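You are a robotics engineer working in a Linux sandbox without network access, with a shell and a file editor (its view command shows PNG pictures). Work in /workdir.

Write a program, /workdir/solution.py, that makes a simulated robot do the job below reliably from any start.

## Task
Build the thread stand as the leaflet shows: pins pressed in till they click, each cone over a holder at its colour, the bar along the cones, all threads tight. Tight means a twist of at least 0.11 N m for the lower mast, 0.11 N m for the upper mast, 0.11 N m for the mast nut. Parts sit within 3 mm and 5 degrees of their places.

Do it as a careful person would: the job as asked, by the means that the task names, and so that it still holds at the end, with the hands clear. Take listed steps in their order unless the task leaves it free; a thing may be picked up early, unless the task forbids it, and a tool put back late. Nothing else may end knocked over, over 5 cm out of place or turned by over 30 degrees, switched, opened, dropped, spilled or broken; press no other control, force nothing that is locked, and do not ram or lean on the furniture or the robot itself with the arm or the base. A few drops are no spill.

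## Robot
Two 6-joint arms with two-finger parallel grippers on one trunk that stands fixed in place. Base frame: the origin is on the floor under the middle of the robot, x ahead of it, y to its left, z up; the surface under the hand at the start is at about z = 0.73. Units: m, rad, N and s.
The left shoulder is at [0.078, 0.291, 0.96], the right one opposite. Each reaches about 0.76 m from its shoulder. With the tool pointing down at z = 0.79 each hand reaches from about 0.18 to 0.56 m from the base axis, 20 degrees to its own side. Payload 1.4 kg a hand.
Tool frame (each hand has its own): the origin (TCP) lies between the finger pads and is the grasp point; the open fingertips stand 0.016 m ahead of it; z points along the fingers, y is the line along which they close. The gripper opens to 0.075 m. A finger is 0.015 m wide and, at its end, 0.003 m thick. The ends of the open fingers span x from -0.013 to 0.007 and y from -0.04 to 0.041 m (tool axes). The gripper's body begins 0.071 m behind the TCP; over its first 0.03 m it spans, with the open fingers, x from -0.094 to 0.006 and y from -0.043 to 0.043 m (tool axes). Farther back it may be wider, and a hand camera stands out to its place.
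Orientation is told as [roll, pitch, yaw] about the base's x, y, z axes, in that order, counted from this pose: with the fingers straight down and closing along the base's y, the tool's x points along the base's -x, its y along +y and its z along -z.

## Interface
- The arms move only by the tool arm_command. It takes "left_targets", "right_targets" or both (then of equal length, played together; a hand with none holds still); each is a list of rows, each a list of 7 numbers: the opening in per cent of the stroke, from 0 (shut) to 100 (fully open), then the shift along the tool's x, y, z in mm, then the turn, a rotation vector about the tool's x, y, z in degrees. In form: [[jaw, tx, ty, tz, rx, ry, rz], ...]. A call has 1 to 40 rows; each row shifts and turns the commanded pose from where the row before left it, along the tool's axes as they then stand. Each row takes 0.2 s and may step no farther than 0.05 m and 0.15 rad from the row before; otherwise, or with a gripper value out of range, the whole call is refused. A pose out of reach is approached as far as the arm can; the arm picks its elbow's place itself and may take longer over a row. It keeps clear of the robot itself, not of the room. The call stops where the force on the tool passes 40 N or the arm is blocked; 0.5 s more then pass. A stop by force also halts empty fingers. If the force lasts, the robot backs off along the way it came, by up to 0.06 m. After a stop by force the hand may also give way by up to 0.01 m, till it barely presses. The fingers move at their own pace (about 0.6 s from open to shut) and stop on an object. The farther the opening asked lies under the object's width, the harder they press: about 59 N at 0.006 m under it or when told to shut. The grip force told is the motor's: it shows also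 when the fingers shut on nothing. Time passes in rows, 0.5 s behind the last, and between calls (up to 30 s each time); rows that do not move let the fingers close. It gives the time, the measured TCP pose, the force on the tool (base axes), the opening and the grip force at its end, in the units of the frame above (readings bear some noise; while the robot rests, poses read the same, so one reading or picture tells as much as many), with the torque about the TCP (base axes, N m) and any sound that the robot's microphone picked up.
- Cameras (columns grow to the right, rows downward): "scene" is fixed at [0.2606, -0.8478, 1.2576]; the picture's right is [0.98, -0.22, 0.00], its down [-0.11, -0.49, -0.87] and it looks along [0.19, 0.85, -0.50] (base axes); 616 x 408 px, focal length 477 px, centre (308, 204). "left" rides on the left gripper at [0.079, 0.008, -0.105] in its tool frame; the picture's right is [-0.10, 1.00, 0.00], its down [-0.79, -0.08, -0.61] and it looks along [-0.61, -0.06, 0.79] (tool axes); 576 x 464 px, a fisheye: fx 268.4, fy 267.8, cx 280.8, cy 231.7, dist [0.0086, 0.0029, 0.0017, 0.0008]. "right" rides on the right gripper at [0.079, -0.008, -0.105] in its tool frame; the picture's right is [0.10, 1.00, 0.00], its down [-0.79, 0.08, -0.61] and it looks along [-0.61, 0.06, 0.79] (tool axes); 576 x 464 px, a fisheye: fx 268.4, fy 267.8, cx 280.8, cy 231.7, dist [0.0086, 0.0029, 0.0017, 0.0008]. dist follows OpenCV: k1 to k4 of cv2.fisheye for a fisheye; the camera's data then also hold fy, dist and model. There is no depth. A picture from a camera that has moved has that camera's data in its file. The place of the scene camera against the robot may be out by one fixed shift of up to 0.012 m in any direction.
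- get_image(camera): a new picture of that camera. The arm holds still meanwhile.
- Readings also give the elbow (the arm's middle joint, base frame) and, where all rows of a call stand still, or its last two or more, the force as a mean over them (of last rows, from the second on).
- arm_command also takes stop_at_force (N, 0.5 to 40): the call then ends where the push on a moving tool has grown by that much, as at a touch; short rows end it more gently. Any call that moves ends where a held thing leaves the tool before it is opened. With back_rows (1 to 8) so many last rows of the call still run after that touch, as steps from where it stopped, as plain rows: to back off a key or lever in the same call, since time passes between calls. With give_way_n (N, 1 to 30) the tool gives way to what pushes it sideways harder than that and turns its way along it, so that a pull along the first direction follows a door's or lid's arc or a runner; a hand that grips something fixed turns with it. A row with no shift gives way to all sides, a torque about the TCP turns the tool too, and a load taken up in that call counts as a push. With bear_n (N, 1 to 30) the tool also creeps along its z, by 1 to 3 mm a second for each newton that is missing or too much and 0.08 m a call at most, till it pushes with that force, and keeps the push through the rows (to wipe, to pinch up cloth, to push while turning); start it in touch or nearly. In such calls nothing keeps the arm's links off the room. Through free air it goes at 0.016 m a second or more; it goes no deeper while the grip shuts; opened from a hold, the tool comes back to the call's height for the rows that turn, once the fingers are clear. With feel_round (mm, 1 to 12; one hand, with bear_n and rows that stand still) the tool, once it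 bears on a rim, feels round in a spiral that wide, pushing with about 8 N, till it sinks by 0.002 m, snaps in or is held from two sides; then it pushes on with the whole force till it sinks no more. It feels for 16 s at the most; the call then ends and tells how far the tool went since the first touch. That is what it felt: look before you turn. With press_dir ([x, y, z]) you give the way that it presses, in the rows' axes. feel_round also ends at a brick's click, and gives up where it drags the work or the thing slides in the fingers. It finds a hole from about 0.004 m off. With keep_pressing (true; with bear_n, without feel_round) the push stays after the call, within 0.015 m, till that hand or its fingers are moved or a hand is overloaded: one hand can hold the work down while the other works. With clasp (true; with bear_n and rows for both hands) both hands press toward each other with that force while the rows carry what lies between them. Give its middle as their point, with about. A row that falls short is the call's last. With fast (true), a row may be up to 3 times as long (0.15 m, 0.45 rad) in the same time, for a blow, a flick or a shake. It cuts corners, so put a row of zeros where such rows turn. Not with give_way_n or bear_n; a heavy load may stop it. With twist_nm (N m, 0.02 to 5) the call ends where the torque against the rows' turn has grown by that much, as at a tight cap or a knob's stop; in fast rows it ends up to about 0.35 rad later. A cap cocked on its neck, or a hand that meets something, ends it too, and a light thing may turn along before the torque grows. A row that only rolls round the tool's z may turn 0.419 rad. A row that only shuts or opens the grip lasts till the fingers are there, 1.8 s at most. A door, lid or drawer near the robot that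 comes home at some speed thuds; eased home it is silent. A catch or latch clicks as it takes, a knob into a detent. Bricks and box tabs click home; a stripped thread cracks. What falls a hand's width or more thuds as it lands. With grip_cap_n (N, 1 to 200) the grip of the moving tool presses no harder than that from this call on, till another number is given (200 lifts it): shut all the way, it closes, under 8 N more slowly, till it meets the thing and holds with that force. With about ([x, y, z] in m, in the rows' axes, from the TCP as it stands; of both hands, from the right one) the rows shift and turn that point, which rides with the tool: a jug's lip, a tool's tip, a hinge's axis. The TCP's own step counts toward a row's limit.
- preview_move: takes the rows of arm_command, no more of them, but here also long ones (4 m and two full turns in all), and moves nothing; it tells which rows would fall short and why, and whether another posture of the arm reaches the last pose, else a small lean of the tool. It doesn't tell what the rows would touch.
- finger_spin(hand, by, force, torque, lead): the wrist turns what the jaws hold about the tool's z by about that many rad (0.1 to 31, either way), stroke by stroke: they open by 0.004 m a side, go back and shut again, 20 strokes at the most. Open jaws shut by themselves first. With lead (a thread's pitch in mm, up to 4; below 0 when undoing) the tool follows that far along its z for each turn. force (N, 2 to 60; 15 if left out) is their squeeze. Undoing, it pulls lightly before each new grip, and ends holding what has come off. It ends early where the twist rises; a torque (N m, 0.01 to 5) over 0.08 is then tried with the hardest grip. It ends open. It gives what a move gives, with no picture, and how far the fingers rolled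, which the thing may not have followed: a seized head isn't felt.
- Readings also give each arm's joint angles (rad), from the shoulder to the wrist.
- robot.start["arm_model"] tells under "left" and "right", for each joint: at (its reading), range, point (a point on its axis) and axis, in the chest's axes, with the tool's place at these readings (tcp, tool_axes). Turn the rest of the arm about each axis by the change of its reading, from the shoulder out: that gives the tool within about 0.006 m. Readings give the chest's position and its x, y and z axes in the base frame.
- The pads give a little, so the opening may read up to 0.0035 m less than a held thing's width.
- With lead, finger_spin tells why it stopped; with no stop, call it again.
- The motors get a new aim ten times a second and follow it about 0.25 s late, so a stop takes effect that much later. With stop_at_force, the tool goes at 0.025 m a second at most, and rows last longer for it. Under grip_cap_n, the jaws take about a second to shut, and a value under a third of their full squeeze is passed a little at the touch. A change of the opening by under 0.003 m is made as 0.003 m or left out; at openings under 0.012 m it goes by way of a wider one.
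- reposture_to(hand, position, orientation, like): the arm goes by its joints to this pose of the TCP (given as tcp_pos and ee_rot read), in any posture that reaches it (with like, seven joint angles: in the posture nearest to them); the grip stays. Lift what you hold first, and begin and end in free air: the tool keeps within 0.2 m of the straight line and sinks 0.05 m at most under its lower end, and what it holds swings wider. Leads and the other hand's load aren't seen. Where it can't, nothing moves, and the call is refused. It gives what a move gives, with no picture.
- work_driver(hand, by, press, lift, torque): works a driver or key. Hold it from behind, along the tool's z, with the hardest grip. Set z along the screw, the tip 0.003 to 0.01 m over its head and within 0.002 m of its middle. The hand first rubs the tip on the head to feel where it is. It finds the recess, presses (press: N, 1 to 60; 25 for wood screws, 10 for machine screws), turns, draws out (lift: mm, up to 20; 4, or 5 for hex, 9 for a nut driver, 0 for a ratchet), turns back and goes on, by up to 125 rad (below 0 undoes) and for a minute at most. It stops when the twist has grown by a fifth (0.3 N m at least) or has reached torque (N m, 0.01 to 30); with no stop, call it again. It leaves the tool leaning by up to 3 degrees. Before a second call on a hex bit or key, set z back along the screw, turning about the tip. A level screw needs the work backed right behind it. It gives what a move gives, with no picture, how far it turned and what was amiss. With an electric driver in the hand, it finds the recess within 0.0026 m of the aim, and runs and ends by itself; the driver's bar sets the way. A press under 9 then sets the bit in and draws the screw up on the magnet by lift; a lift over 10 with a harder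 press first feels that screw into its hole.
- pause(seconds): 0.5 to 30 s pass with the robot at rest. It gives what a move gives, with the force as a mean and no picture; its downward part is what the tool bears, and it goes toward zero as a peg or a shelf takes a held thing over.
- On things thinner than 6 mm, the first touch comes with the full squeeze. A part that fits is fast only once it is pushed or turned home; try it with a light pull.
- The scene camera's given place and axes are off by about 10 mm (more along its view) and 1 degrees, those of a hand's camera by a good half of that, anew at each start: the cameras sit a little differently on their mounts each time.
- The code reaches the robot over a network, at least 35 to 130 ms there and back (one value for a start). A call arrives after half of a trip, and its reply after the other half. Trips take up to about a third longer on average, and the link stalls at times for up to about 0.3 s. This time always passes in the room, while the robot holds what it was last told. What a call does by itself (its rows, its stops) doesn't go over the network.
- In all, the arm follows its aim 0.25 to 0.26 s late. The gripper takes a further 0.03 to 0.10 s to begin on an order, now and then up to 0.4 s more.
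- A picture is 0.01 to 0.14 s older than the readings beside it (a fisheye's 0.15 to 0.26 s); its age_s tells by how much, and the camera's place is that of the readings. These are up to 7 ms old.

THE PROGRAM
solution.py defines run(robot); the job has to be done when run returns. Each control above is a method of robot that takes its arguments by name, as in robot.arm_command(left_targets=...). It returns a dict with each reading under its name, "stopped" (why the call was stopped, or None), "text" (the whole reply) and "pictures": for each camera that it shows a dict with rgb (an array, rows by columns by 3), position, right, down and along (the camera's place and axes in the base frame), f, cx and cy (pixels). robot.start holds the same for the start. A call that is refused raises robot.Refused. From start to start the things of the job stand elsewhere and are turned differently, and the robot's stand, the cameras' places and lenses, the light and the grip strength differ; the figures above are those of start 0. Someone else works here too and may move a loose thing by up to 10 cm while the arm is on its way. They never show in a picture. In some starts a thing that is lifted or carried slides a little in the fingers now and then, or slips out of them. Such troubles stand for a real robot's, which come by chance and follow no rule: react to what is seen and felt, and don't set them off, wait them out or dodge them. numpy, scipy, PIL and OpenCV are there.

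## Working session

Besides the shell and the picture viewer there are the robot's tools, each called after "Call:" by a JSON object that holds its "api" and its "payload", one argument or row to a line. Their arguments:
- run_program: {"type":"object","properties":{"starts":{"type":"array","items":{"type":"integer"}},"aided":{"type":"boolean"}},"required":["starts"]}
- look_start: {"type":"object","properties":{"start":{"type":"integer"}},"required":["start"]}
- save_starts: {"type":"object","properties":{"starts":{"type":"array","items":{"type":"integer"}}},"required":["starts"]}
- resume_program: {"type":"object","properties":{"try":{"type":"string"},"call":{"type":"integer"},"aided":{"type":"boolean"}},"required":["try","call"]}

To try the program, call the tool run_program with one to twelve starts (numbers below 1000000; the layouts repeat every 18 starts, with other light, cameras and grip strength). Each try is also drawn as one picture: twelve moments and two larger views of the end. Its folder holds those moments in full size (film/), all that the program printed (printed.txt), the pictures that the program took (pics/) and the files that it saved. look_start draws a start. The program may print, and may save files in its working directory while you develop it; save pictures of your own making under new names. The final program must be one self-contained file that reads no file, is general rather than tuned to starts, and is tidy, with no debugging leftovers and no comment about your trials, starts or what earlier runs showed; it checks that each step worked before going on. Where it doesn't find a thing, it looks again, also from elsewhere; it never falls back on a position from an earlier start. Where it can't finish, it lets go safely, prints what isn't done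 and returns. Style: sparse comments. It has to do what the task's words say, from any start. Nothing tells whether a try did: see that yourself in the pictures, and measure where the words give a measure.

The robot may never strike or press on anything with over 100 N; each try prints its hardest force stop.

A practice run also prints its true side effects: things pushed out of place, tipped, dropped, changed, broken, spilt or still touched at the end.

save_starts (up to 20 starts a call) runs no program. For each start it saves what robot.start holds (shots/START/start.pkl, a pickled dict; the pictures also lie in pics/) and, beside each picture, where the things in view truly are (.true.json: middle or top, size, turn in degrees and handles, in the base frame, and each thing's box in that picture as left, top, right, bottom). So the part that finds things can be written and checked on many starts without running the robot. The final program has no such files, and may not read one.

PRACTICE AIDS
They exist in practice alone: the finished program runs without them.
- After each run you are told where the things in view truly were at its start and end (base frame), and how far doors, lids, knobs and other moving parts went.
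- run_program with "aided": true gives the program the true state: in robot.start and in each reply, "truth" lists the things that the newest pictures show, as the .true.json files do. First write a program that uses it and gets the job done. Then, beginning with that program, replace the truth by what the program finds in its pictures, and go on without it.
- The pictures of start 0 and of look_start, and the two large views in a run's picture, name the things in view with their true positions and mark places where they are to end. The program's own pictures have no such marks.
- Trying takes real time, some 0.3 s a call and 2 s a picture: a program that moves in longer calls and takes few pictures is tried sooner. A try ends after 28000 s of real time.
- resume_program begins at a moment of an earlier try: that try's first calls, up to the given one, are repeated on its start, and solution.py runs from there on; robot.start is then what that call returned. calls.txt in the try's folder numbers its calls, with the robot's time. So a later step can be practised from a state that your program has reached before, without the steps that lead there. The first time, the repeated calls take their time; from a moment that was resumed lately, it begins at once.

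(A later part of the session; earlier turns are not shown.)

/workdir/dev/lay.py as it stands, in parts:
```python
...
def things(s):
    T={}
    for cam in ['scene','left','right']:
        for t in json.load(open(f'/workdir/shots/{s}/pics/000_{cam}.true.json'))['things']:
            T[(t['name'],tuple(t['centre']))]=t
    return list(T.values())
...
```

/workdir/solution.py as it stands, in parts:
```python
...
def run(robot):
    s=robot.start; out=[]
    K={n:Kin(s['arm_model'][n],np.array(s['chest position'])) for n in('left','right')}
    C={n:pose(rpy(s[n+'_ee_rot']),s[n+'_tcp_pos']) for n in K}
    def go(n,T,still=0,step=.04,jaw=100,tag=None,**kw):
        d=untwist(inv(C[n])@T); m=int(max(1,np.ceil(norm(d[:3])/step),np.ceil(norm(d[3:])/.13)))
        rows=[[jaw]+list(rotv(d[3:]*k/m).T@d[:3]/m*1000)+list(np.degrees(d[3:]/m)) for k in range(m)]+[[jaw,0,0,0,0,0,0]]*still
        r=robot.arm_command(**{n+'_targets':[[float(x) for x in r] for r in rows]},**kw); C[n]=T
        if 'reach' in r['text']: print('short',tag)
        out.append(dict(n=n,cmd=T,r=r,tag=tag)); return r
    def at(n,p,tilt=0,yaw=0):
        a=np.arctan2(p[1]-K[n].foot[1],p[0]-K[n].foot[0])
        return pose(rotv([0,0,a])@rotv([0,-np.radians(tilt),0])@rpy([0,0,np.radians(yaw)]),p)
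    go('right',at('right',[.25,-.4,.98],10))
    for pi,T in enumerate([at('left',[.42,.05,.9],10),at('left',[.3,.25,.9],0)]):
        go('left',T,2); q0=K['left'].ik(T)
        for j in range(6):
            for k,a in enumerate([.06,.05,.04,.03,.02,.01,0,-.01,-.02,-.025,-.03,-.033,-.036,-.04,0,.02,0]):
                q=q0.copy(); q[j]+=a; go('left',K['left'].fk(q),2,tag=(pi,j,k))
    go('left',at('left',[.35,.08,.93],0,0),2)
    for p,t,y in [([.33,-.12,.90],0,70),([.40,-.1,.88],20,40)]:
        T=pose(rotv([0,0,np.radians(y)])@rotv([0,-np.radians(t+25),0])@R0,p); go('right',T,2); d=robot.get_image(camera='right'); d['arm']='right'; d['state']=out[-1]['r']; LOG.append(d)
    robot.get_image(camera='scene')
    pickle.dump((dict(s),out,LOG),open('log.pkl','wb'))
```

View /workdir/v/a.png

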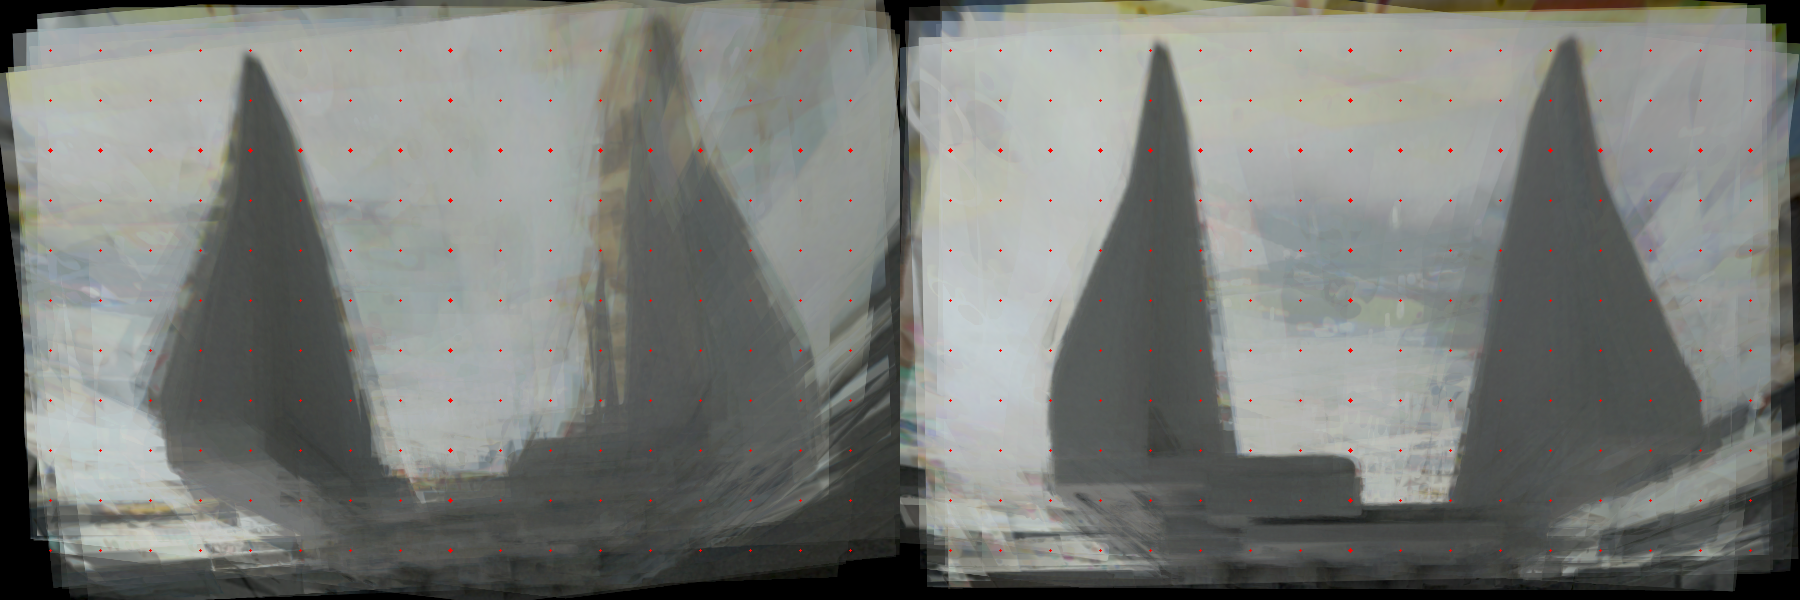

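```bash
cd /workdir; mkdir -p src
cat > src/10_geometry.py <<'E'
"""Builds the thread stand: pins, masts, holders, cones, guide bar and nut."""
import math

import cv2
import numpy as np
from numpy.linalg import norm
from scipy.spatial.transform import Rotation as Rot

TABLE = 0.73
DOWN = np.diag([-1.0, 1.0, -1.0])
UP = np.array([0.0, 0.0, 1.0])
DEG = math.pi / 180


class Trouble(Exception):
    """A step did not work."""


# ---------------------------------------------------------------- geometry

def unit(v):
    return np.asarray(v, float) / max(norm(v), 1e-12)


def wrap(angle, period=2 * math.pi):
    return (angle + period / 2) % period - period / 2


def rotv(v):
    return cv2.Rodrigues(np.asarray(v, float))[0]


def pose(R=np.eye(3), p=(0, 0, 0)):
    T = np.eye(4)
    T[:3, :3], T[:3, 3] = R, p
    return T


def shift(x, y, z):
    return pose(p=(x, y, z))


def flat(x, y, yaw=0.0, z=TABLE):
    return pose(rotv([0, 0, yaw]), (x, y, z))


def inv(T):
    return pose(T[:3, :3].T, -T[:3, :3].T @ T[:3, 3])


def tf(T, X):
    return np.asarray(X) @ T[:3, :3].T + T[:3, 3]


def twist(x):
    return pose(rotv(x[3:]), x[:3])


def untwist(T):
    return np.r_[T[:3, 3], Rot.from_matrix(T[:3, :3]).as_rotvec()]


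def skew(p):
    return np.array([[0, -p[2], p[1]], [p[2], 0, -p[0]], [-p[1], p[0], 0]])


def adjoint(T):
    R = T[:3, :3]
    return np.block([[R, skew(T[:3, 3]) @ R], [np.zeros((3, 3)), R]])


def yaw_of(T):
    return math.atan2(T[1, 0], T[0, 0])


def lean_of(T):
    return math.acos(np.clip(T[2, 2], -1, 1))


def spread(*sigmas):
    return np.diag(np.square(sigmas))


def tool_pose(p, heading, tilt):
    """The fingers point down, lean by tilt towards heading, and close level."""
    return pose(rotv([0, 0, heading]) @ rotv([0, -tilt, 0]) @ DOWN, p)


class Kinematics:
    """One arm's joints as the robot's model gives them."""

    def __init__(self, model, chest):
        pick = [0, 1, 3, 4, 5, 6]
        self.q0, self.limit = np.array(model["at"])[pick], np.array(model["range"])[pick]
        self.point = np.array(model["point"])[pick] + chest
        self.axis = np.array([unit(a) for a in np.array(model["axis"])[pick]])
        self.skews = np.array([skew(a) for a in self.axis])
        self.tool = pose(Rot.from_matrix(np.array(model["tool_axes"]).T).as_matrix(), model["tcp"] + chest)
        self.ref = np.array([0, 0, 1, 1, 1, 0]) * math.pi / 2
        T, P, A = self.chain(self.ref)
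        self.foot = P[0]
        self.shoulder = np.array([P[1, 0] - P[0, 0], P[1, 2]])
        self.upper, self.fore = (P[2] - P[1])[[0, 2]], (P[3] - P[2])[[0, 2]]
        self.drop = P[3, 2] - P[4, 2]
        self.wrist = tf(inv(T), [P[5, 0], P[5, 1], P[4, 2]])
        self.sign = np.sign([A[0, 2], A[1, 1], A[2, 1], A[3, 1], A[4, 0], -A[5, 2]])

    def chain(self, q):
        """Tool pose, joint points and joint axes, for one posture or many."""
        angle = (np.asarray(q) - self.q0)[..., None, None]
        R = np.eye(3) + np.sin(angle) * self.skews + (1 - np.cos(angle)) * (self.skews @ self.skews)
        links = np.zeros(R.shape[:-2] + (4, 4))
        links[..., :3, :3], links[..., 3, 3] = R, 1
        links[..., :3, 3] = self.point - (R @ self.point[..., None])[..., 0]
        for j in range(1, 6):
            links[..., j, :, :] = links[..., j - 1, :, :] @ links[..., j, :, :]
        R = links[..., :3, :3]
        points = (R @ self.point[..., None])[..., 0] + links[..., :3, 3]
        return links[..., 5, :, :] @ self.tool, points, (R @ self.axis[..., None])[..., 0]

    def fk(self, q):
        return self.chain(q)[0]

    def ik(self, T, margin=0.0):
        w = tf(T, self.wrist)
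        az = math.atan2(w[1] - self.foot[1], w[0] - self.foot[0])
        R = rotv([0, 0, -az]) @ T[:3, :3]
        pitch = math.atan2(-R[0, 2], -R[2, 2])
        R = rotv([0, -pitch, 0]) @ R
        side, roll = math.atan2(R[1, 2], -R[2, 2]), math.atan2(R[0, 1], -R[0, 0])
        span = np.array([math.hypot(*(w - self.foot)[:2]) + self.drop * math.sin(pitch),
                         w[2] + self.drop * math.cos(pitch)]) - self.shoulder
        a, b, c = math.hypot(*self.upper), math.hypot(*self.fore), math.hypot(*span)
        if not 0.1 < c < (a + b) * math.cos(2 * margin):
            return None
        lean = math.atan2(*span)
        up = lean - math.acos((a * a + c * c - b * b) / (2 * a * c)) - math.atan2(*self.upper)
        fore = lean + math.acos((b * b + c * c - a * a) / (2 * b * c)) - math.atan2(*self.fore)
        q = self.ref + self.sign * [az, up, fore - up, pitch - fore, side, roll]
        return q if np.all((q > self.limit[:, 0] + margin) & (q < self.limit[:, 1] - margin)) else None


E
cat > src/20_shapes.py <<'E'
# ---------------------------------------------------------------- the parts
# An edge sample is a row: point, tangent, and the colour step from the right to the left of the tangent
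# as a camera sees it (zero where it may be any step).

DARK, LIGHT, ANY = (-1, -1, -1), (1, 1, 1), (0, 0, 0)
COLOURS = ("brown", "blue", "black", "red")
LABEL_STEP = {"brown": (0.1, -0.5, -0.8), "blue": (-0.7, -0.1, 0.7), "black": DARK, "red": (0.3, -0.7, -0.65)}
PLATE, BOSS, AXIS_Y = 0.019, 0.027, 0.007
STATIONS = (-0.145, -0.065, 0.065, 0.145)


def line(a, b, pitch, step=ANY):
    a, b = np.array(a, float), np.array(b, float)
    n = max(2, int(norm(b - a) / pitch))
    return np.c_[a + (np.arange(n)[:, None] + 0.5) / n * (b - a), np.tile(np.r_[unit(b - a), step], (n, 1))]


def ring(centre, r, n, step=ANY):
    a = (np.arange(n) + 0.5) * 2 * math.pi / n
    out = np.c_[np.cos(a), np.sin(a), 0 * a]
    return np.c_[centre + r * out, np.cross(UP, out), np.tile(step, (n, 1))]


def corners(x0, x1, y0, y1, z):
    return np.array([(x0, y0, z), (x1, y0, z), (x1, y1, z), (x0, y1, z)])


class Lathe:
    """A turned part, given by its outline as (radius, height) in mm, and the bore in its top."""

    def __init__(self, outline, step=ANY, bore=0.0, rims=()):
        self.outline, self.step, self.bore, self.rims = np.array(outline) / 1000, step, bore / 1000, rims
        self.radius, self.height = self.outline.max(0)
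        spans = [(a, b) for a, b in zip(self.outline, self.outline[1:]) if b[1] - a[1] > 0.002]
        self.solids, self.slices, balls = [], [], []
        for a, b in spans:
            cuts = np.linspace(a, b, int((b[1] - a[1]) / 0.03) + 2)
            for lo, hi in zip(cuts, cuts[1:]):
                self.solids.append((0, 0, 0, 0, max(lo[0], hi[0]), lo[1], hi[1]))
                self.slices.append(np.vstack([ring((0, 0, z), r, 12)[:, :3] for r, z in (lo, hi)]))
            for r, z in np.linspace(a, b, int((b[1] - a[1]) / 0.012) + 2):
                rim = ring((0, 0, z), r - 0.004, 8)[:, :3] if r > 0.005 else [(0, 0, z)]
                balls += [(*p[:2], np.clip(z, 0.004, self.height - 0.004), 0.004) for p in rim]
        self.balls = np.array(balls)

    def radius_at(self, z):
        return float(np.interp(z, self.outline[:, 1], self.outline[:, 0]))

    def hides(self, X, eye):
        along = np.geomspace(0.0015, 0.12, 20)[:, None, None]
        P = X + along * (eye - X) / norm(eye - X, axis=1, keepdims=True)
        r = np.interp(P[..., 2], self.outline[:, 1], self.outline[:, 0], left=0, right=0)
        return (np.hypot(P[..., 0], P[..., 1]) < r - 0.0002).any(0)

    def edges(self, eye):
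        rho, phi = math.hypot(eye[0], eye[1]), math.atan2(eye[1], eye[0])
        found = []
        for (r0, z0), (r1, z1) in zip(self.outline, self.outline[1:]):
            if z1 - z0 < 0.004:
                continue
            c = (r0 + (r1 - r0) / (z1 - z0) * (eye[2] - z0)) / max(rho, 1e-6)
            for side in (1, -1) if abs(c) < 0.98 else ():
                a = phi + side * math.acos(c)
                ends = [(r * math.cos(a), r * math.sin(a), z) for r, z in ((r0, z0), (r1, z1))]
                found.append(line(*ends[::side], 0.003, self.step))
        for r, z in np.array(self.rims).reshape(-1, 2) / 1000:
            found.append(ring((0, 0, z), r, int(np.clip(r * 2000, 12, 36))))
        if self.bore and eye[2] > self.height + 0.1 * rho:
            found.append(ring((0, 0, self.height), self.bore, 16, DARK))
        E = np.vstack(found)
        return E[~self.hides(E[:, :3], eye)]


class Block:
    """A box that stands on its frame's origin."""

    def __init__(self, length, width, low, high):
        self.x, self.y, self.low, self.height = length / 2, width / 2, low, high
        self.radius = math.hypot(self.x, self.y)
        self.solids = [(0, 0, self.x, self.y, 0, 0, high)]
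        cuts = np.linspace(-self.x, self.x, int(length / 0.04) + 2)
        self.slices = [np.vstack([corners(a, b, -self.y, self.y, z) for z in (low, high)])
                       for a, b in zip(cuts, cuts[1:])]
        r = high / 2
        self.balls = np.array([(x, y, r, r) for x in np.linspace(r - self.x, self.x - r, int(length / 0.015))
                               for y in (r - self.y, self.y - r)])

    def sides(self, eye):
        """The four top edges, and whether the side face under each is in view."""
        top = corners(-self.x, self.x, -self.y, self.y, self.height)
        seen = (eye[1] < -self.y, eye[0] > self.x, eye[1] > self.y, eye[0] < -self.x)
        return zip(top, np.roll(top, -1, 0), seen)


class Tinted(Block):
    """A yellow or wooden block, with holes along its top."""

    def __init__(self, length, width, height, holes=()):
        super().__init__(length, width, 0, height)
        self.holes = holes

    def edges(self, eye):
        step, found = (0.5, 0.2, -0.8), []
        for a, b, seen in self.sides(eye):
            if eye[2] > self.height:
                found.append(line(a, b, 0.006, LIGHT if seen else step))
            elif seen:
                found.append(line(b, a, 0.006, step))
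            if seen:
                found.append(line(a * (1, 1, 0), b * (1, 1, 0), 0.006, step))
        if eye[2] > self.height + 0.02:
            found += [ring((x, 0, self.height), r, 10, DARK) for x, r in self.holes]
        return np.vstack(found)


class Base(Block):
    def __init__(self):
        super().__init__(0.39, 0.11, 0.004, PLATE)
        self.solids += [(0, AXIS_Y, 0, 0, 0.013, 0, BOSS), (0, AXIS_Y, 0, 0, 0.004, 0, BOSS + 0.012)]
        self.order, self.filled = None, set()

    def edges(self, eye):
        found = [line(a, b, 0.007, LIGHT if seen else DARK) for a, b, seen in self.sides(eye)]
        for k, x in enumerate(STATIONS):
            if k not in self.filled:
                found.append(ring((x, AXIS_Y, PLATE), 0.004, 12, DARK))
            label = corners(x - 0.025, x + 0.025, -0.051, -0.033, PLATE)
            step = LABEL_STEP[self.order[k]] if self.order else ANY
            found += [line(a, b, 0.004, step) for a, b in zip(label, np.roll(label, -1, 0))]
        return np.vstack(found)


PIN = Lathe([(3.2, 0), (3.9, 0.8), (3.9, 79.2), (3.2, 80)], rims=[(3.6, 0.4), (3.6, 79.6)])
LOWER = Lathe([(8.6, 0), (8.6, 110), (4, 110.1), (4, 122)], rims=[(8.6, 0), (8.4, 110), (3.7, 122)])
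UPPER = Lathe([(8.6, 0), (8.6, 90), (4, 90.1), (4, 116)], rims=[(8.6, 0), (8.4, 90), (3.7, 116)])
HOLDER = Lathe([(22, 0), (21.5, 8), (15.5, 37)], LIGHT, bore=4.6, rims=[(22, 0), (15.5, 37)])
CONE = Lathe([(26, 0), (26, 8), (28.8, 9), (20.5, 93), (12.7, 99), (12, 110)], bore=9.5,
             rims=[(26, 0), (28.8, 9), (20.5, 93), (12.7, 99), (12, 110)])
NUT = Lathe([(13, 0), (13, 22), (12, 24)], DARK, rims=[(13, 0), (12.5, 23.5)])
BAR = Tinted(0.316, 0.018, 0.012, [(0, 0.0045)] + [(x, 0.0028) for x in STATIONS])
PIN_RACK = Tinted(0.18, 0.04, 0.03)
MAST_RACK = Tinted(0.11, 0.04, 0.016)


class Thing:
    def __init__(self, name, shape, T):
        self.name, self.shape, self.T = name, shape, T
        self.done = False

    @property
    def p(self):
        return self.T[:3, 3]


class Solids:
    """Distances from points to a set of things."""

    def __init__(self, things):
        rows = [(inv(t.T), s) for t in things for s in t.shape.solids]
        self.frames = np.array([T[:3] for T, _ in rows])
        self.size = np.array([s for _, s in rows], float)

    def distance(self, X):
        P = (X @ self.frames[:, :, :3].reshape(-1, 3).T).reshape(X.shape[:-1] + (-1, 3)) + self.frames[:, :, 3]
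        cx, cy, hx, hy, r, z0, z1 = self.size.T
        dx, dy = np.abs(P[..., 0] - cx) - hx, np.abs(P[..., 1] - cy) - hy
        side = np.hypot(np.maximum(dx, 0), np.maximum(dy, 0)) + np.minimum(np.maximum(dx, dy), 0) - r
        cap = np.maximum(z0 - P[..., 2], P[..., 2] - z1)
        return (np.hypot(np.maximum(side, 0), np.maximum(cap, 0)) + np.minimum(np.maximum(side, cap), 0)).min(-1)


# The finger in slices from its tip back: z, front x, back x, thickness.
FINGER = np.array([(16, 7, 2, 2.5), (8, 7, -7, 4.5), (0, 7, -13, 6), (-10, 7, -20, 8), (-25, 7, -33, 14),
                   (-40, 7, -52, 21), (-52, 7, -94, 25), (-71, 7, -94, 25)]) / 1000


def finger_slices(width):
    cuts = [[corners(back, front, side * width / 2, side * (width / 2 + thick), z)
             for z, front, back, thick in FINGER] for side in (1, -1)]
    body = [np.vstack([corners(-0.094, 0.008, y, y + 0.03, z) for z in (-0.062, -0.13)])
            for y in (-0.06, -0.03, 0, 0.03)]
    return [np.vstack(pair) for side in cuts for pair in zip(side, side[1:])] + body


def hand_balls(width, camera):
    fingers = [(3, 13.5, 2.5), (3, 7, 3), (-4, 6, 3), (3, -2, 4), (-9, -3, 4), (1, -14, 5), (-16, -14, 5),
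               (-1, -28, 8), (-26, -28, 8), (-5, -45, 12), (-27, -45, 12), (-50, -49, 12),
               (-6, -63, 13), (-32, -63, 13), (-57, -63, 13), (-82, -63, 13)]
    balls = [(x, side * (width * 500 + r), z, r) for x, z, r in fingers for side in (1, -1)]
    balls += [(x, y, -87, 17) for x in (-9, -44, -79) for y in (-30, 0, 30)]
    balls += [(-44, 0, -125, 42), (-44, 0, -165, 45), (20, 0, -122, 12), (50, 0, -118, 12)]
    return np.vstack([np.array(balls) / 1000, np.r_[tf(camera, (0, 0, -0.01)), 0.022]])


E
cat > src/30_vision.py <<'E'
# ---------------------------------------------------------------- seeing

class View:
    """A hand camera's picture; T is where the camera is held to be."""

    def __init__(self, picture):
        self.rgb = picture["rgb"]
        self.f, self.c = np.array([picture["f"], picture["fy"]]), np.array([picture["cx"], picture["cy"]])
        self.k = picture["dist"]
        axes = np.array([picture["right"], picture["down"], picture["along"]]).T
        self.T = pose(Rot.from_matrix(axes).as_matrix(), picture["position"])
        rows, cols = np.indices(self.rgb.shape[:2])
        self.inside = np.hypot(cols - self.c[0], rows - self.c[1]) < 280
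        self.inside[:3] = self.inside[-3:] = self.inside[:, :3] = self.inside[:, -3:] = False
        gain = 170 / max(np.percentile(self.rgb[self.inside], 90), 30)
        self.img = cv2.GaussianBlur(self.rgb.astype(np.float32) * np.float32(gain), (0, 0), 0.6)
        self.covers, self.slopes = [], {}

    def pixels(self, X):
        r = np.hypot(X[..., 0], X[..., 1]) + 1e-12
        t = np.arctan2(r, X[..., 2])
        bent = t * (1 + np.polyval(np.r_[self.k[::-1], 0], np.minimum(t * t, 2.0)))
        return X[..., :2] * (bent / r)[..., None] * self.f + self.c

    def project(self, X):
        return self.pixels(tf(inv(self.T), X))

    def rays(self, uv):
        m = (np.asarray(uv, float) - self.c) / self.f
        bent = t = norm(m, axis=-1, keepdims=True) + 1e-12
        for _ in range(4):
            t = bent / (1 + np.polyval(np.r_[self.k[::-1], 0], t * t))
        return np.concatenate([m / bent * np.sin(t), np.cos(t)], -1) @ self.T[:3, :3].T

    @staticmethod
    def sample(image, uv, how=cv2.INTER_LINEAR):
        grid = uv.astype(np.float32).reshape(-1, uv.shape[-2], 2)
        return cv2.remap(image, grid, None, how).reshape(uv.shape[:-1] + image.shape[2:])

    def cover(self, owner, T, slices):
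        """Notes what a thing hides of the picture."""
        for X in slices:
            X = tf(inv(self.T) @ T, X)
            uv = self.pixels(X)
            if X[:, 2].min() > -0.02 and np.ptp(uv, axis=0).max() < 500:
                hull = cv2.convexHull(np.round(uv).astype(np.int32))
                self.covers.append((norm(X.mean(0)) if owner != "hand" else norm(X, axis=1).min(), owner, hull))
        self.covers.sort(key=lambda c: -c[0])

    def depth(self, but=()):
        out = np.full(self.inside.shape, 9.0, np.float32)
        for distance, owner, hull in self.covers:
            if owner not in but:
                cv2.fillConvexPoly(out, hull, distance)
        return np.where(self.inside, cv2.erode(out, np.ones((5, 5), np.uint8)), 0).astype(np.float32)

    def slope(self, blur):
        if blur not in self.slopes:
            soft = cv2.GaussianBlur(self.img, (0, 0), blur)
            self.slopes[blur] = [cv2.Sobel(soft, cv2.CV_32F, *d, ksize=1) * (0.6 + 0.7 * blur)
                                 for d in ((1, 0), (0, 1))]
        return self.slopes[blur]


class Sight:
    """A shape's edges as one view should show them at the pose T."""

    def __init__(self, view, depth, shape, T):
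        self.view = view
        C = inv(view.T) @ T
        E = shape.edges(inv(C)[:3, 3])
        X = tf(C, E[:, :3])
        uv = view.pixels(X)
        free = view.sample(depth, uv, cv2.INTER_NEAREST) > norm(X, axis=1)
        self.share = free.mean()
        self.E, X, self.uv = E[free], X[free], uv[free]
        tangent = view.pixels(X + 1e-4 * self.E[:, 3:6] @ C[:3, :3].T) - self.uv
        self.tangent = tangent / (norm(tangent, axis=1, keepdims=True) + 1e-12)
        self.normal = self.tangent[:, ::-1] * (1, -1)
        D = np.stack([(view.pixels(X + 1e-5 * C[:3, k]) - self.uv) / 1e-5 for k in range(3)], -1)
        self.flow = np.concatenate([D, np.cross(self.E[:, None, :3], D)], -1)
        self.J = np.einsum("nk,nkj->nj", self.normal, self.flow)
        self.signed = self.E[:, 6:].any(1)
        self.step = (self.E[:, 6:] / (norm(self.E[:, 6:], axis=1, keepdims=True) + 1e-9)).astype(np.float32)

    def strength(self, G):
        return np.where(self.signed, np.maximum((G * self.step).sum(-1), 0), norm(G, axis=-1))

    def scores(self, moves, blur):
        """How well the picture bears out each small move of the shape."""
        uv = self.uv + (moves @ self.flow.reshape(-1, 6).T).reshape(len(moves), -1, 2)
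        gx, gy = (self.view.sample(g, uv) for g in self.view.slope(blur))
        n = self.normal.astype(np.float32)
        across = self.strength(gx * n[:, :1] + gy * n[:, 1:])
        along = norm(gx * n[:, 1:] - gy * n[:, :1], axis=-1)
        s = np.maximum(across - 0.7 * along, 0)
        return (s / (s + 12)).sum(1)

    def offsets(self, reach):
        """The way to the likeliest edge along each normal, in pixels, and its weight."""
        s = np.arange(-reach - 1, reach + 1.01, 0.5)
        P = sum(self.view.sample(self.view.img, self.uv + s[:, None, None] * self.normal + k * self.tangent)
                for k in (-1, 0, 1)) / 3
        S, s = self.strength(P[2:] - P[:-2]), s[1:-1]
        peaks = np.where((S[1:-1] >= S[:-2]) & (S[1:-1] > S[2:]), S[1:-1], 0)
        k = (np.minimum(peaks, 30) * np.exp(-0.5 * (s[1:-1, None] / (0.6 * reach)) ** 2)).argmax(0) + 1
        i = np.arange(len(k))
        a, b, c = S[k - 1, i], S[k, i], S[k + 1, i]
        return s[k] + 0.25 * np.clip((a - c) / (a - 2 * b + c - 1e-9), -1, 1), np.clip((peaks[k - 1, i] - 3) / 9, 0, 1)


class Fit:
    """The pose of a shape that best explains some views, from a guess T with the covariance cov (own axes)."""

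    def __init__(self, views, shape, T, cov, but=(), search=True):
        self.views, self.shape = [(v, v.depth(but)) for v in views], shape
        self.guess, self.prior = T, np.linalg.inv(cov)
        self.T, self.info, self.score, self.count, self.share = T, np.zeros((6, 6)), 0.0, 0, 0.0
        starts = self.search(cov) if search else [T]
        results = [self.refine(start) for start in starts]
        if results:
            _, self.T, self.info, self.score, self.count, self.share = max(results, key=lambda r: r[0])

    def sights(self, T):
        return [s for s in (Sight(v, depth, self.shape, T) for v, depth in self.views) if len(s.E) > 5]

    def search(self, cov):
        rng = np.random.default_rng(0)
        sights = self.sights(self.guess)
        if not sights:
            return []
        root = np.linalg.cholesky(cov)
        flow = np.vstack([s.J for s in sights]) @ root
        size, axes = np.linalg.eigh(flow.T @ flow / len(flow))
        size = np.sqrt(np.maximum(size, 1e-9))
        draws = rng.normal(size=(int(np.clip(150 * np.prod(np.maximum(size / 1.5, 1)), 200, 2500)), 6)) * 1.2
        grain = float(np.clip(np.prod(np.maximum(4 * size, 1.5)) ** (1 / 6) / 2, 1, 3))
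        for blur in (round(grain), 1, 1):
            value = sum(s.scores(draws @ axes.T @ root.T, blur) for s in sights) - 0.5 * (draws ** 2).sum(1)
            best = []
            for k in np.argsort(-value)[:200]:
                if all(norm((draws[k] - other) * size) > 2.0 for other in best):
                    best.append(draws[k])
                if len(best) == 5:
                    break
            jitter = rng.normal(size=(60, 6)) * np.minimum(0.8 * blur / size, 0.5) * (np.arange(60) > 0)[:, None]
            draws = np.vstack([b + jitter for b in best])
        return [self.guess @ twist(root @ axes @ b) for b in best[:3]]

    def refine(self, T):
        info, score, count, share, merit = np.zeros((6, 6)), 0.0, 0, 0.0, -np.inf
        for reach in (4, 3, 2, 2):
            sights = self.sights(T)
            if not sights:
                break
            J = np.vstack([s.J for s in sights])
            offset, weight = np.hstack([s.offsets(reach) for s in sights])
            off, move, sigma = untwist(inv(self.guess) @ T), np.zeros(6), 0.25 * reach
            for _ in range(4):
                w = weight / (1 + ((offset - J @ move) / sigma) ** 2) ** 2 / (2 * sigma) ** 2
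                info = J.T @ (w[:, None] * J)
                move = np.linalg.solve(info + self.prior, J.T @ (w * offset) - self.prior @ off)
            T = T @ twist(move)
            hits = (weight * np.exp(-0.5 * ((offset - J @ move) / 0.7) ** 2)).sum()
            score, count, share = hits / len(J), len(J), max(s.share for s in sights)
            merit = hits - 0.3 * count - 0.5 * (off + move) @ self.prior @ (off + move)
        return merit, T, info, score, count, share

    @property
    def cov(self):
        return np.linalg.inv(self.info + self.prior)


def camera_doubt(view, T, metres, radians):
    """What the doubt about a camera's pose means for a thing at T, in that thing's axes."""
    A = adjoint(inv(T) @ view.T)
    return A @ spread(*[metres] * 3, *[radians] * 3) @ A.T


def fingertips(views):
    """The two open fingertips in a camera's picture, from pictures with changing backgrounds."""
    grey = np.percentile([v.img.mean(-1) for v in views], 75, axis=0).astype(np.float32)
    cx, cy = views[0].c.astype(int)
    dark = np.percentile(grey[cy + 40:cy + 90, cx - 130:cx + 130], 15)
    light = np.percentile(grey[cy - 100:cy - 70, cx - 100:cx + 100], 40)
    fine = cv2.resize(grey, None, fx=4, fy=4, interpolation=cv2.INTER_CUBIC)
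    tips = []
    for x0, x1 in ((cx - 125, cx), (cx + 10, cx + 135)):
        window = fine[4 * (cy - 70):4 * (cy + 30), 4 * x0:4 * x1]
        level = (dark + light) / 2
        for _ in range(2):
            _, parts = cv2.connectedComponents((window < level).astype(np.uint8))
            rows, cols = np.nonzero(parts == np.bincount(np.r_[0, parts[-1][parts[-1] > 0]]).argmax())
            top, middle = rows.min(), cols[rows < rows.min() + 12].mean()
            level = (dark + np.median(window[max(top - 24, 0):top + 1, max(int(middle) - 20, 0):int(middle) + 20])) / 2
        tips.append((x0 + (middle - 1.5) / 4, cy - 70 + (top - 2) / 4))
    return np.array(tips)


E
cat > src/40_arm.py <<'E'
# ---------------------------------------------------------------- the arms

STROKE = 0.075
APEX = np.array([(0.0068, -0.0387, 0.016), (0.0068, 0.0387, 0.016)])


class Calibration:
    """Where a hand and its camera truly are, given the joint readings."""
    # joint offsets, sag under gravity, play of the first two joints, arm's foot, flange, camera
    SIGMA = np.r_[[0.03] * 6, [0.002] * 3, 0.001, 0.004, [0.003] * 3, [0.008] * 3,
                  [0.0015] * 3, [0.005] * 3, [0.006] * 3, [0.012] * 3]
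    MEAN = np.r_[[0] * 6, 0.0008, 0.001, 0.001, 0.002, 0.004, [0] * 18]

    def __init__(self, kin, mount):
        self.kin, self.nominal, self.tips = kin, mount, None
        self.set(self.MEAN)

    def set(self, x):
        self.x = x
        self.foot = shift(*self.kin.foot) @ twist(x[11:17]) @ shift(*-self.kin.foot)
        self.flange, self.mount = twist(x[17:23]), self.nominal @ twist(x[23:29])

    def terms(self, q, way):
        """How the first eleven parameters turn each joint."""
        T, P, A = self.kin.chain(q)
        weights = [(1.5, (P[1] + P[2]) / 2), (1.0, (P[2] + P[3]) / 2), (1.55, (P[4] + T[:3, 3]) * 0.5)]
        load = [sum(9.81 * m * (A[j, 1] * (c - P[j])[0] - A[j, 0] * (c - P[j])[1]) for m, c in weights[j - 1:])
                for j in (1, 2, 3)]
        M = np.eye(6, 11)
        M[[1, 2, 3], [6, 7, 8]] = load
        M[0, 9], M[1, 10] = -way, math.tanh(load[0] / 0.3)
        return M

    def tool(self, q, way=0.0):
        return self.foot @ self.kin.fk(q + self.terms(q, way) @ self.x[:11]) @ self.flange

    def camera(self, q, way):
        """The camera's pose, and how it moves with the parameters (a twist in the base frame)."""
        M = self.terms(q, way)
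        T, P, A = self.kin.chain(q + M @ self.x[:11])
        T = self.foot @ T @ self.flange
        J = np.hstack([np.vstack([np.cross(P, A).T, A.T]) @ M, adjoint(shift(*self.kin.foot)),
                       adjoint(T), adjoint(T @ self.mount)])
        return T @ self.mount, J


class Arm:
    def __init__(self, robot, name):
        start = robot.start
        self.robot, self.name = robot, name
        self.kin = Kinematics(start["arm_model"][name], np.array(start["chest position"]))
        self.q, self.way = self.kin.q0, 0.0
        self.read(start)
        self.cal = Calibration(self.kin, inv(self.reading) @ View(start["pictures"][name]).T)
        self.command, self.jaw = self.reading, STROKE
        self.lag = np.array([[6, 15, 10, 6, 8, 8], [-6, -18, -5, -12, -8, -8]]) / 1000
        self.held, self.grip = None, None

    def read(self, reply):
        def get(key):
            return np.array(reply[f"{self.name}_{key}"])
        self.reading = pose(Rot.from_euler("xyz", get("ee_rot")).as_matrix() @ DOWN, get("tcp_pos"))
        q, coarse = self.kin.ik(self.reading), get("joint angles")[[0, 1, 3, 4, 5, 6]]
        if q is None or np.abs(q - coarse).max() > 0.01:
            q = coarse
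        self.way = float(np.clip(self.way + (q[0] - self.q[0]) / 0.002, -1, 1))
        self.q, self.force, self.moment = q, get("contact_force"), get("moment")
        self.width, self.squeeze = float(get("grip_width")), float(get("grip_force"))
        self.text, self.stopped = reply["text"], reply["stopped"]

    @property
    def T(self):
        return self.cal.tool(self.q, self.way)

    def solve(self, T, margin=0.03):
        """The joint readings at which the hand truly has the pose T."""
        aim = T
        for _ in range(3):
            q = self.kin.ik(aim)
            if q is None:
                if aim is not T:
                    return None
                aim = self.reading @ inv(self.T) @ T
                continue
            aim = T @ inv(self.cal.tool(q, self.way)) @ self.kin.fk(q)
        return self.kin.ik(aim, margin)

    def play(self, poses, jaws=None, **options):
        """Commands these poses, a row each. Tells whether all rows ran."""
        jaws = [self.jaw] * len(poses) if jaws is None else jaws
        for first in range(0, len(poses), 40):
            rows = []
            for T, jaw in zip(poses[first:first + 40], jaws[first:first + 40]):
                step = untwist(inv(self.command) @ T)
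                rows.append([float(np.clip(jaw / STROKE * 100, 0, 100)), *map(float, step[:3] * 1000),
                             *map(float, step[3:] / DEG)])
                self.command, self.jaw = T, jaw
            self.read(self.robot.arm_command(**{self.name + "_targets": rows}, **options))
            if self.stopped or "out of reach" in self.text:
                self.command = self.reading
                return False
        if "bear_n" in options or "give_way_n" in options:
            self.command = self.reading
        return True

    def steps(self, waypoints, pace):
        """Postures from the present one through the waypoints, close enough for a row each."""
        path = [self.q]
        for q in waypoints:
            T = self.kin.fk(np.linspace(path[-1], q, 9))
            moves = np.array([untwist(inv(a) @ b) for a, b in zip(T, T[1:])])
            size = max(norm(moves[:, :3], axis=1).max() / pace, norm(moves[:, 3:], axis=1).max() / min(0.11, 5 * pace))
            path += list(np.linspace(path[-1], q, int(8 * size) + 2)[1:])
        return np.array(path)

    def lead(self, path, slack=0.002):
        """The commands for a path: each joint that has to move is led by what friction holds it back."""
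        rest = self.lag.mean(0)
        commands, way = [], np.zeros(6)
        for k in range(1, len(path)):
            ahead = path[min(k + 1, len(path) - 1)] - path[k - 1]
            far = np.abs(path[-1] - path[0]) + np.ptp(path, axis=0) > 2 * slack
            way = np.where(far & (np.abs(ahead) > 1e-4), np.sign(ahead), way)
            commands.append(path[k] + np.where(way > 0, self.lag[0], np.where(way < 0, self.lag[1], rest)))
        return np.clip(commands, self.kin.limit[:, 0] + 0.005, self.kin.limit[:, 1] - 0.005), way

    def rows_to(self, commands):
        poses = [self.command]
        for T in self.kin.fk(commands):
            step = untwist(inv(poses[-1]) @ T)
            n = int(max(norm(step[:3]) / 0.049, norm(step[3:]) / 0.148)) + 1
            poses += [poses[-1] @ twist(step * k / n) for k in range(1, n)] + [T]
        return poses[1:]

    def follow(self, waypoints, pace=0.035, learn=True, **options):
        path = self.steps(waypoints, pace)
        commands, way = self.lead(path)
        poses = self.rows_to(commands)
        ran = self.play(poses + poses[-1:], **options)
        if ran and learn:
            lag = commands[-1] - self.q
            for side, sign in enumerate((1, -1)):
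                seen = (way == sign) & (np.abs(self.q - path[0]) > 0.002)
                stuck = (way == sign) & ~seen
                self.lag[side] += np.where(seen, 0.5 * (lag - self.lag[side]), np.where(stuck, 0.0015 * sign, 0))
        return ran

    def settle(self, T, tolerance=0.001, point=(0, 0, 0), tries=6, upright=0.4):
        """Nudges the joints till a point of the tool is where the pose T puts it; height counts less."""
        goal, scale = tf(T, point), np.array([1, 1, upright, 0.06, 0.06, 0.04])
        for attempt in range(tries + 1):
            now = self.T
            error = np.r_[goal - tf(now, point), untwist(T @ inv(now))[3:]] * scale
            if norm(error) < tolerance or attempt == tries:
                break
            _, P, A = self.kin.chain(self.q)
            J = np.vstack([np.cross(A, tf(now, point) - P).T, A.T]) * scale[:, None]
            best = (np.inf, None)
            for mask in range(1, 64):
                use = np.array([mask >> j & 1 for j in range(6)], bool)
                dq = np.zeros(6)
                dq[use] = np.linalg.lstsq(J[:, use], error, rcond=None)[0]
                cost = norm(error - J @ dq) ** 2 + norm(J[:, use] * 0.0025) ** 2
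                if cost < best[0] and np.abs(dq[use]).min() > 0.002 and np.abs(dq).max() < 0.15:
                    best = (cost, dq)
            if best[1] is None or not self.follow([self.q + best[1]]):
                break
        return norm(error)

    def relax(self):
        """Takes the lead off the joints, so that the hand pushes nowhere."""
        self.play(self.rows_to([self.q + self.lag.mean(0)]))

    def set_jaw(self, width, **options):
        self.play([self.command] * 2, [width] * 2, **options)


E
cat > dev/build.py <<'E'
import sys,glob
parts=sorted(glob.glob('/workdir/src/*.py'))
txt=''.join(open(p).read() for p in parts).rstrip()+'\n'
for extra in sys.argv[1:]: txt+='\n\n'+open('/workdir/dev/'+extra).read()
open('/workdir/solution.py','w').write(txt); compile(txt,'solution.py','exec')
E
cat > dev/t10.py <<'E'
import sys,time,pickle; sys.path[:0]=['/workdir','/workdir/dev']
from solution import *
np.set_printoptions(precision=2,suppress=True,linewidth=200)
for st,(x,y,yaw) in {12:(.455,.005,95),9:(.515,.008,-95)}.items():
    L=pickle.load(open(f'/workdir/runs/004_start{st}/log.pkl','rb'))[1:]
    B=flat(x,y,yaw*DEG); sh=Base(); sh.order=COLOURS; S=[]; t=time.time()
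    for n in ('left','right'):
        V=[View(d['pictures'][n]) for d in L if d['arm']==n][::4]
        print(fingertips(V[:8]).ravel(),fingertips(V[8:]).ravel())
        for v in V:
            f=Fit([v],sh,B,camera_doubt(v,B,.008,.035)); S.append(f.score)
    print(np.array(S),(time.time()-t)/len(S))
E
python3 dev/build.py; OMP_NUM_THREADS=1 python3 dev/t10.py
```

```text
[212.15 220.   351.68 208.5 ] [212.06 220.   351.61 208.5 ]
[209.06 193.   359.15 205.25] [208.69 193.   359.35 205.25]
[0.77 0.62 0.66 0.73 0.83 0.71 0.57 0.67 0.68 0.72 0.61 0.61 0.55 0.64 0.55 0.74 0.6  0.65 0.82 0.69 0.8  0.69 0.67 0.71 0.77 0.81 0.62 0.77 0.69 0.74 0.77 0.51 0.86 0.69 0.78 0.78] 0.17100386487113106
[212.27 216.   356.65 202.25] [212.68 216.   356.78 202.25]
[207.64 187.25 350.28 199.  ] [207.54 187.25 350.31 199.25]
[0.82 0.74 0.82 0.63 0.86 0.76 0.57 0.8  0.82 0.84 0.6  0.78 0.75 0.64 0.72 0.59 0.19 0.75 0.59 0.84 0.9  0.9  0.63 0.91 0.78 0.9  0.71 0.76 0.83 0.85 0.92 0.77 0.87 0.83 0.86 0.76] 0.1603391104274326
```

```bash
cd /workdir; ls; ls src dev runs; wc -l src/*
```

```text
dev
pics
runs
shots
solution.py
src
start0
v
dev:
build.py
exp1.py
exp2.py
exp3.py
fits.pkl
fits2.pkl
kin.py
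kin2.py
lay.py
lib0.py
mont.py
show.py
t1.py
t10.py
t2.py
t3.py
t4.py
t5.py
t6.py
t7.py
t8.py
t9.py
vis.py

runs:
002_start1
003_start0
004_start12
004_start9
005_start12
005_start3

src:
10_geometry.py
20_shapes.py
30_vision.py
40_arm.py
  142 src/10_geometry.py
  194 src/20_shapes.py
  199 src/30_vision.py
  177 src/40_arm.py
  712 total
```

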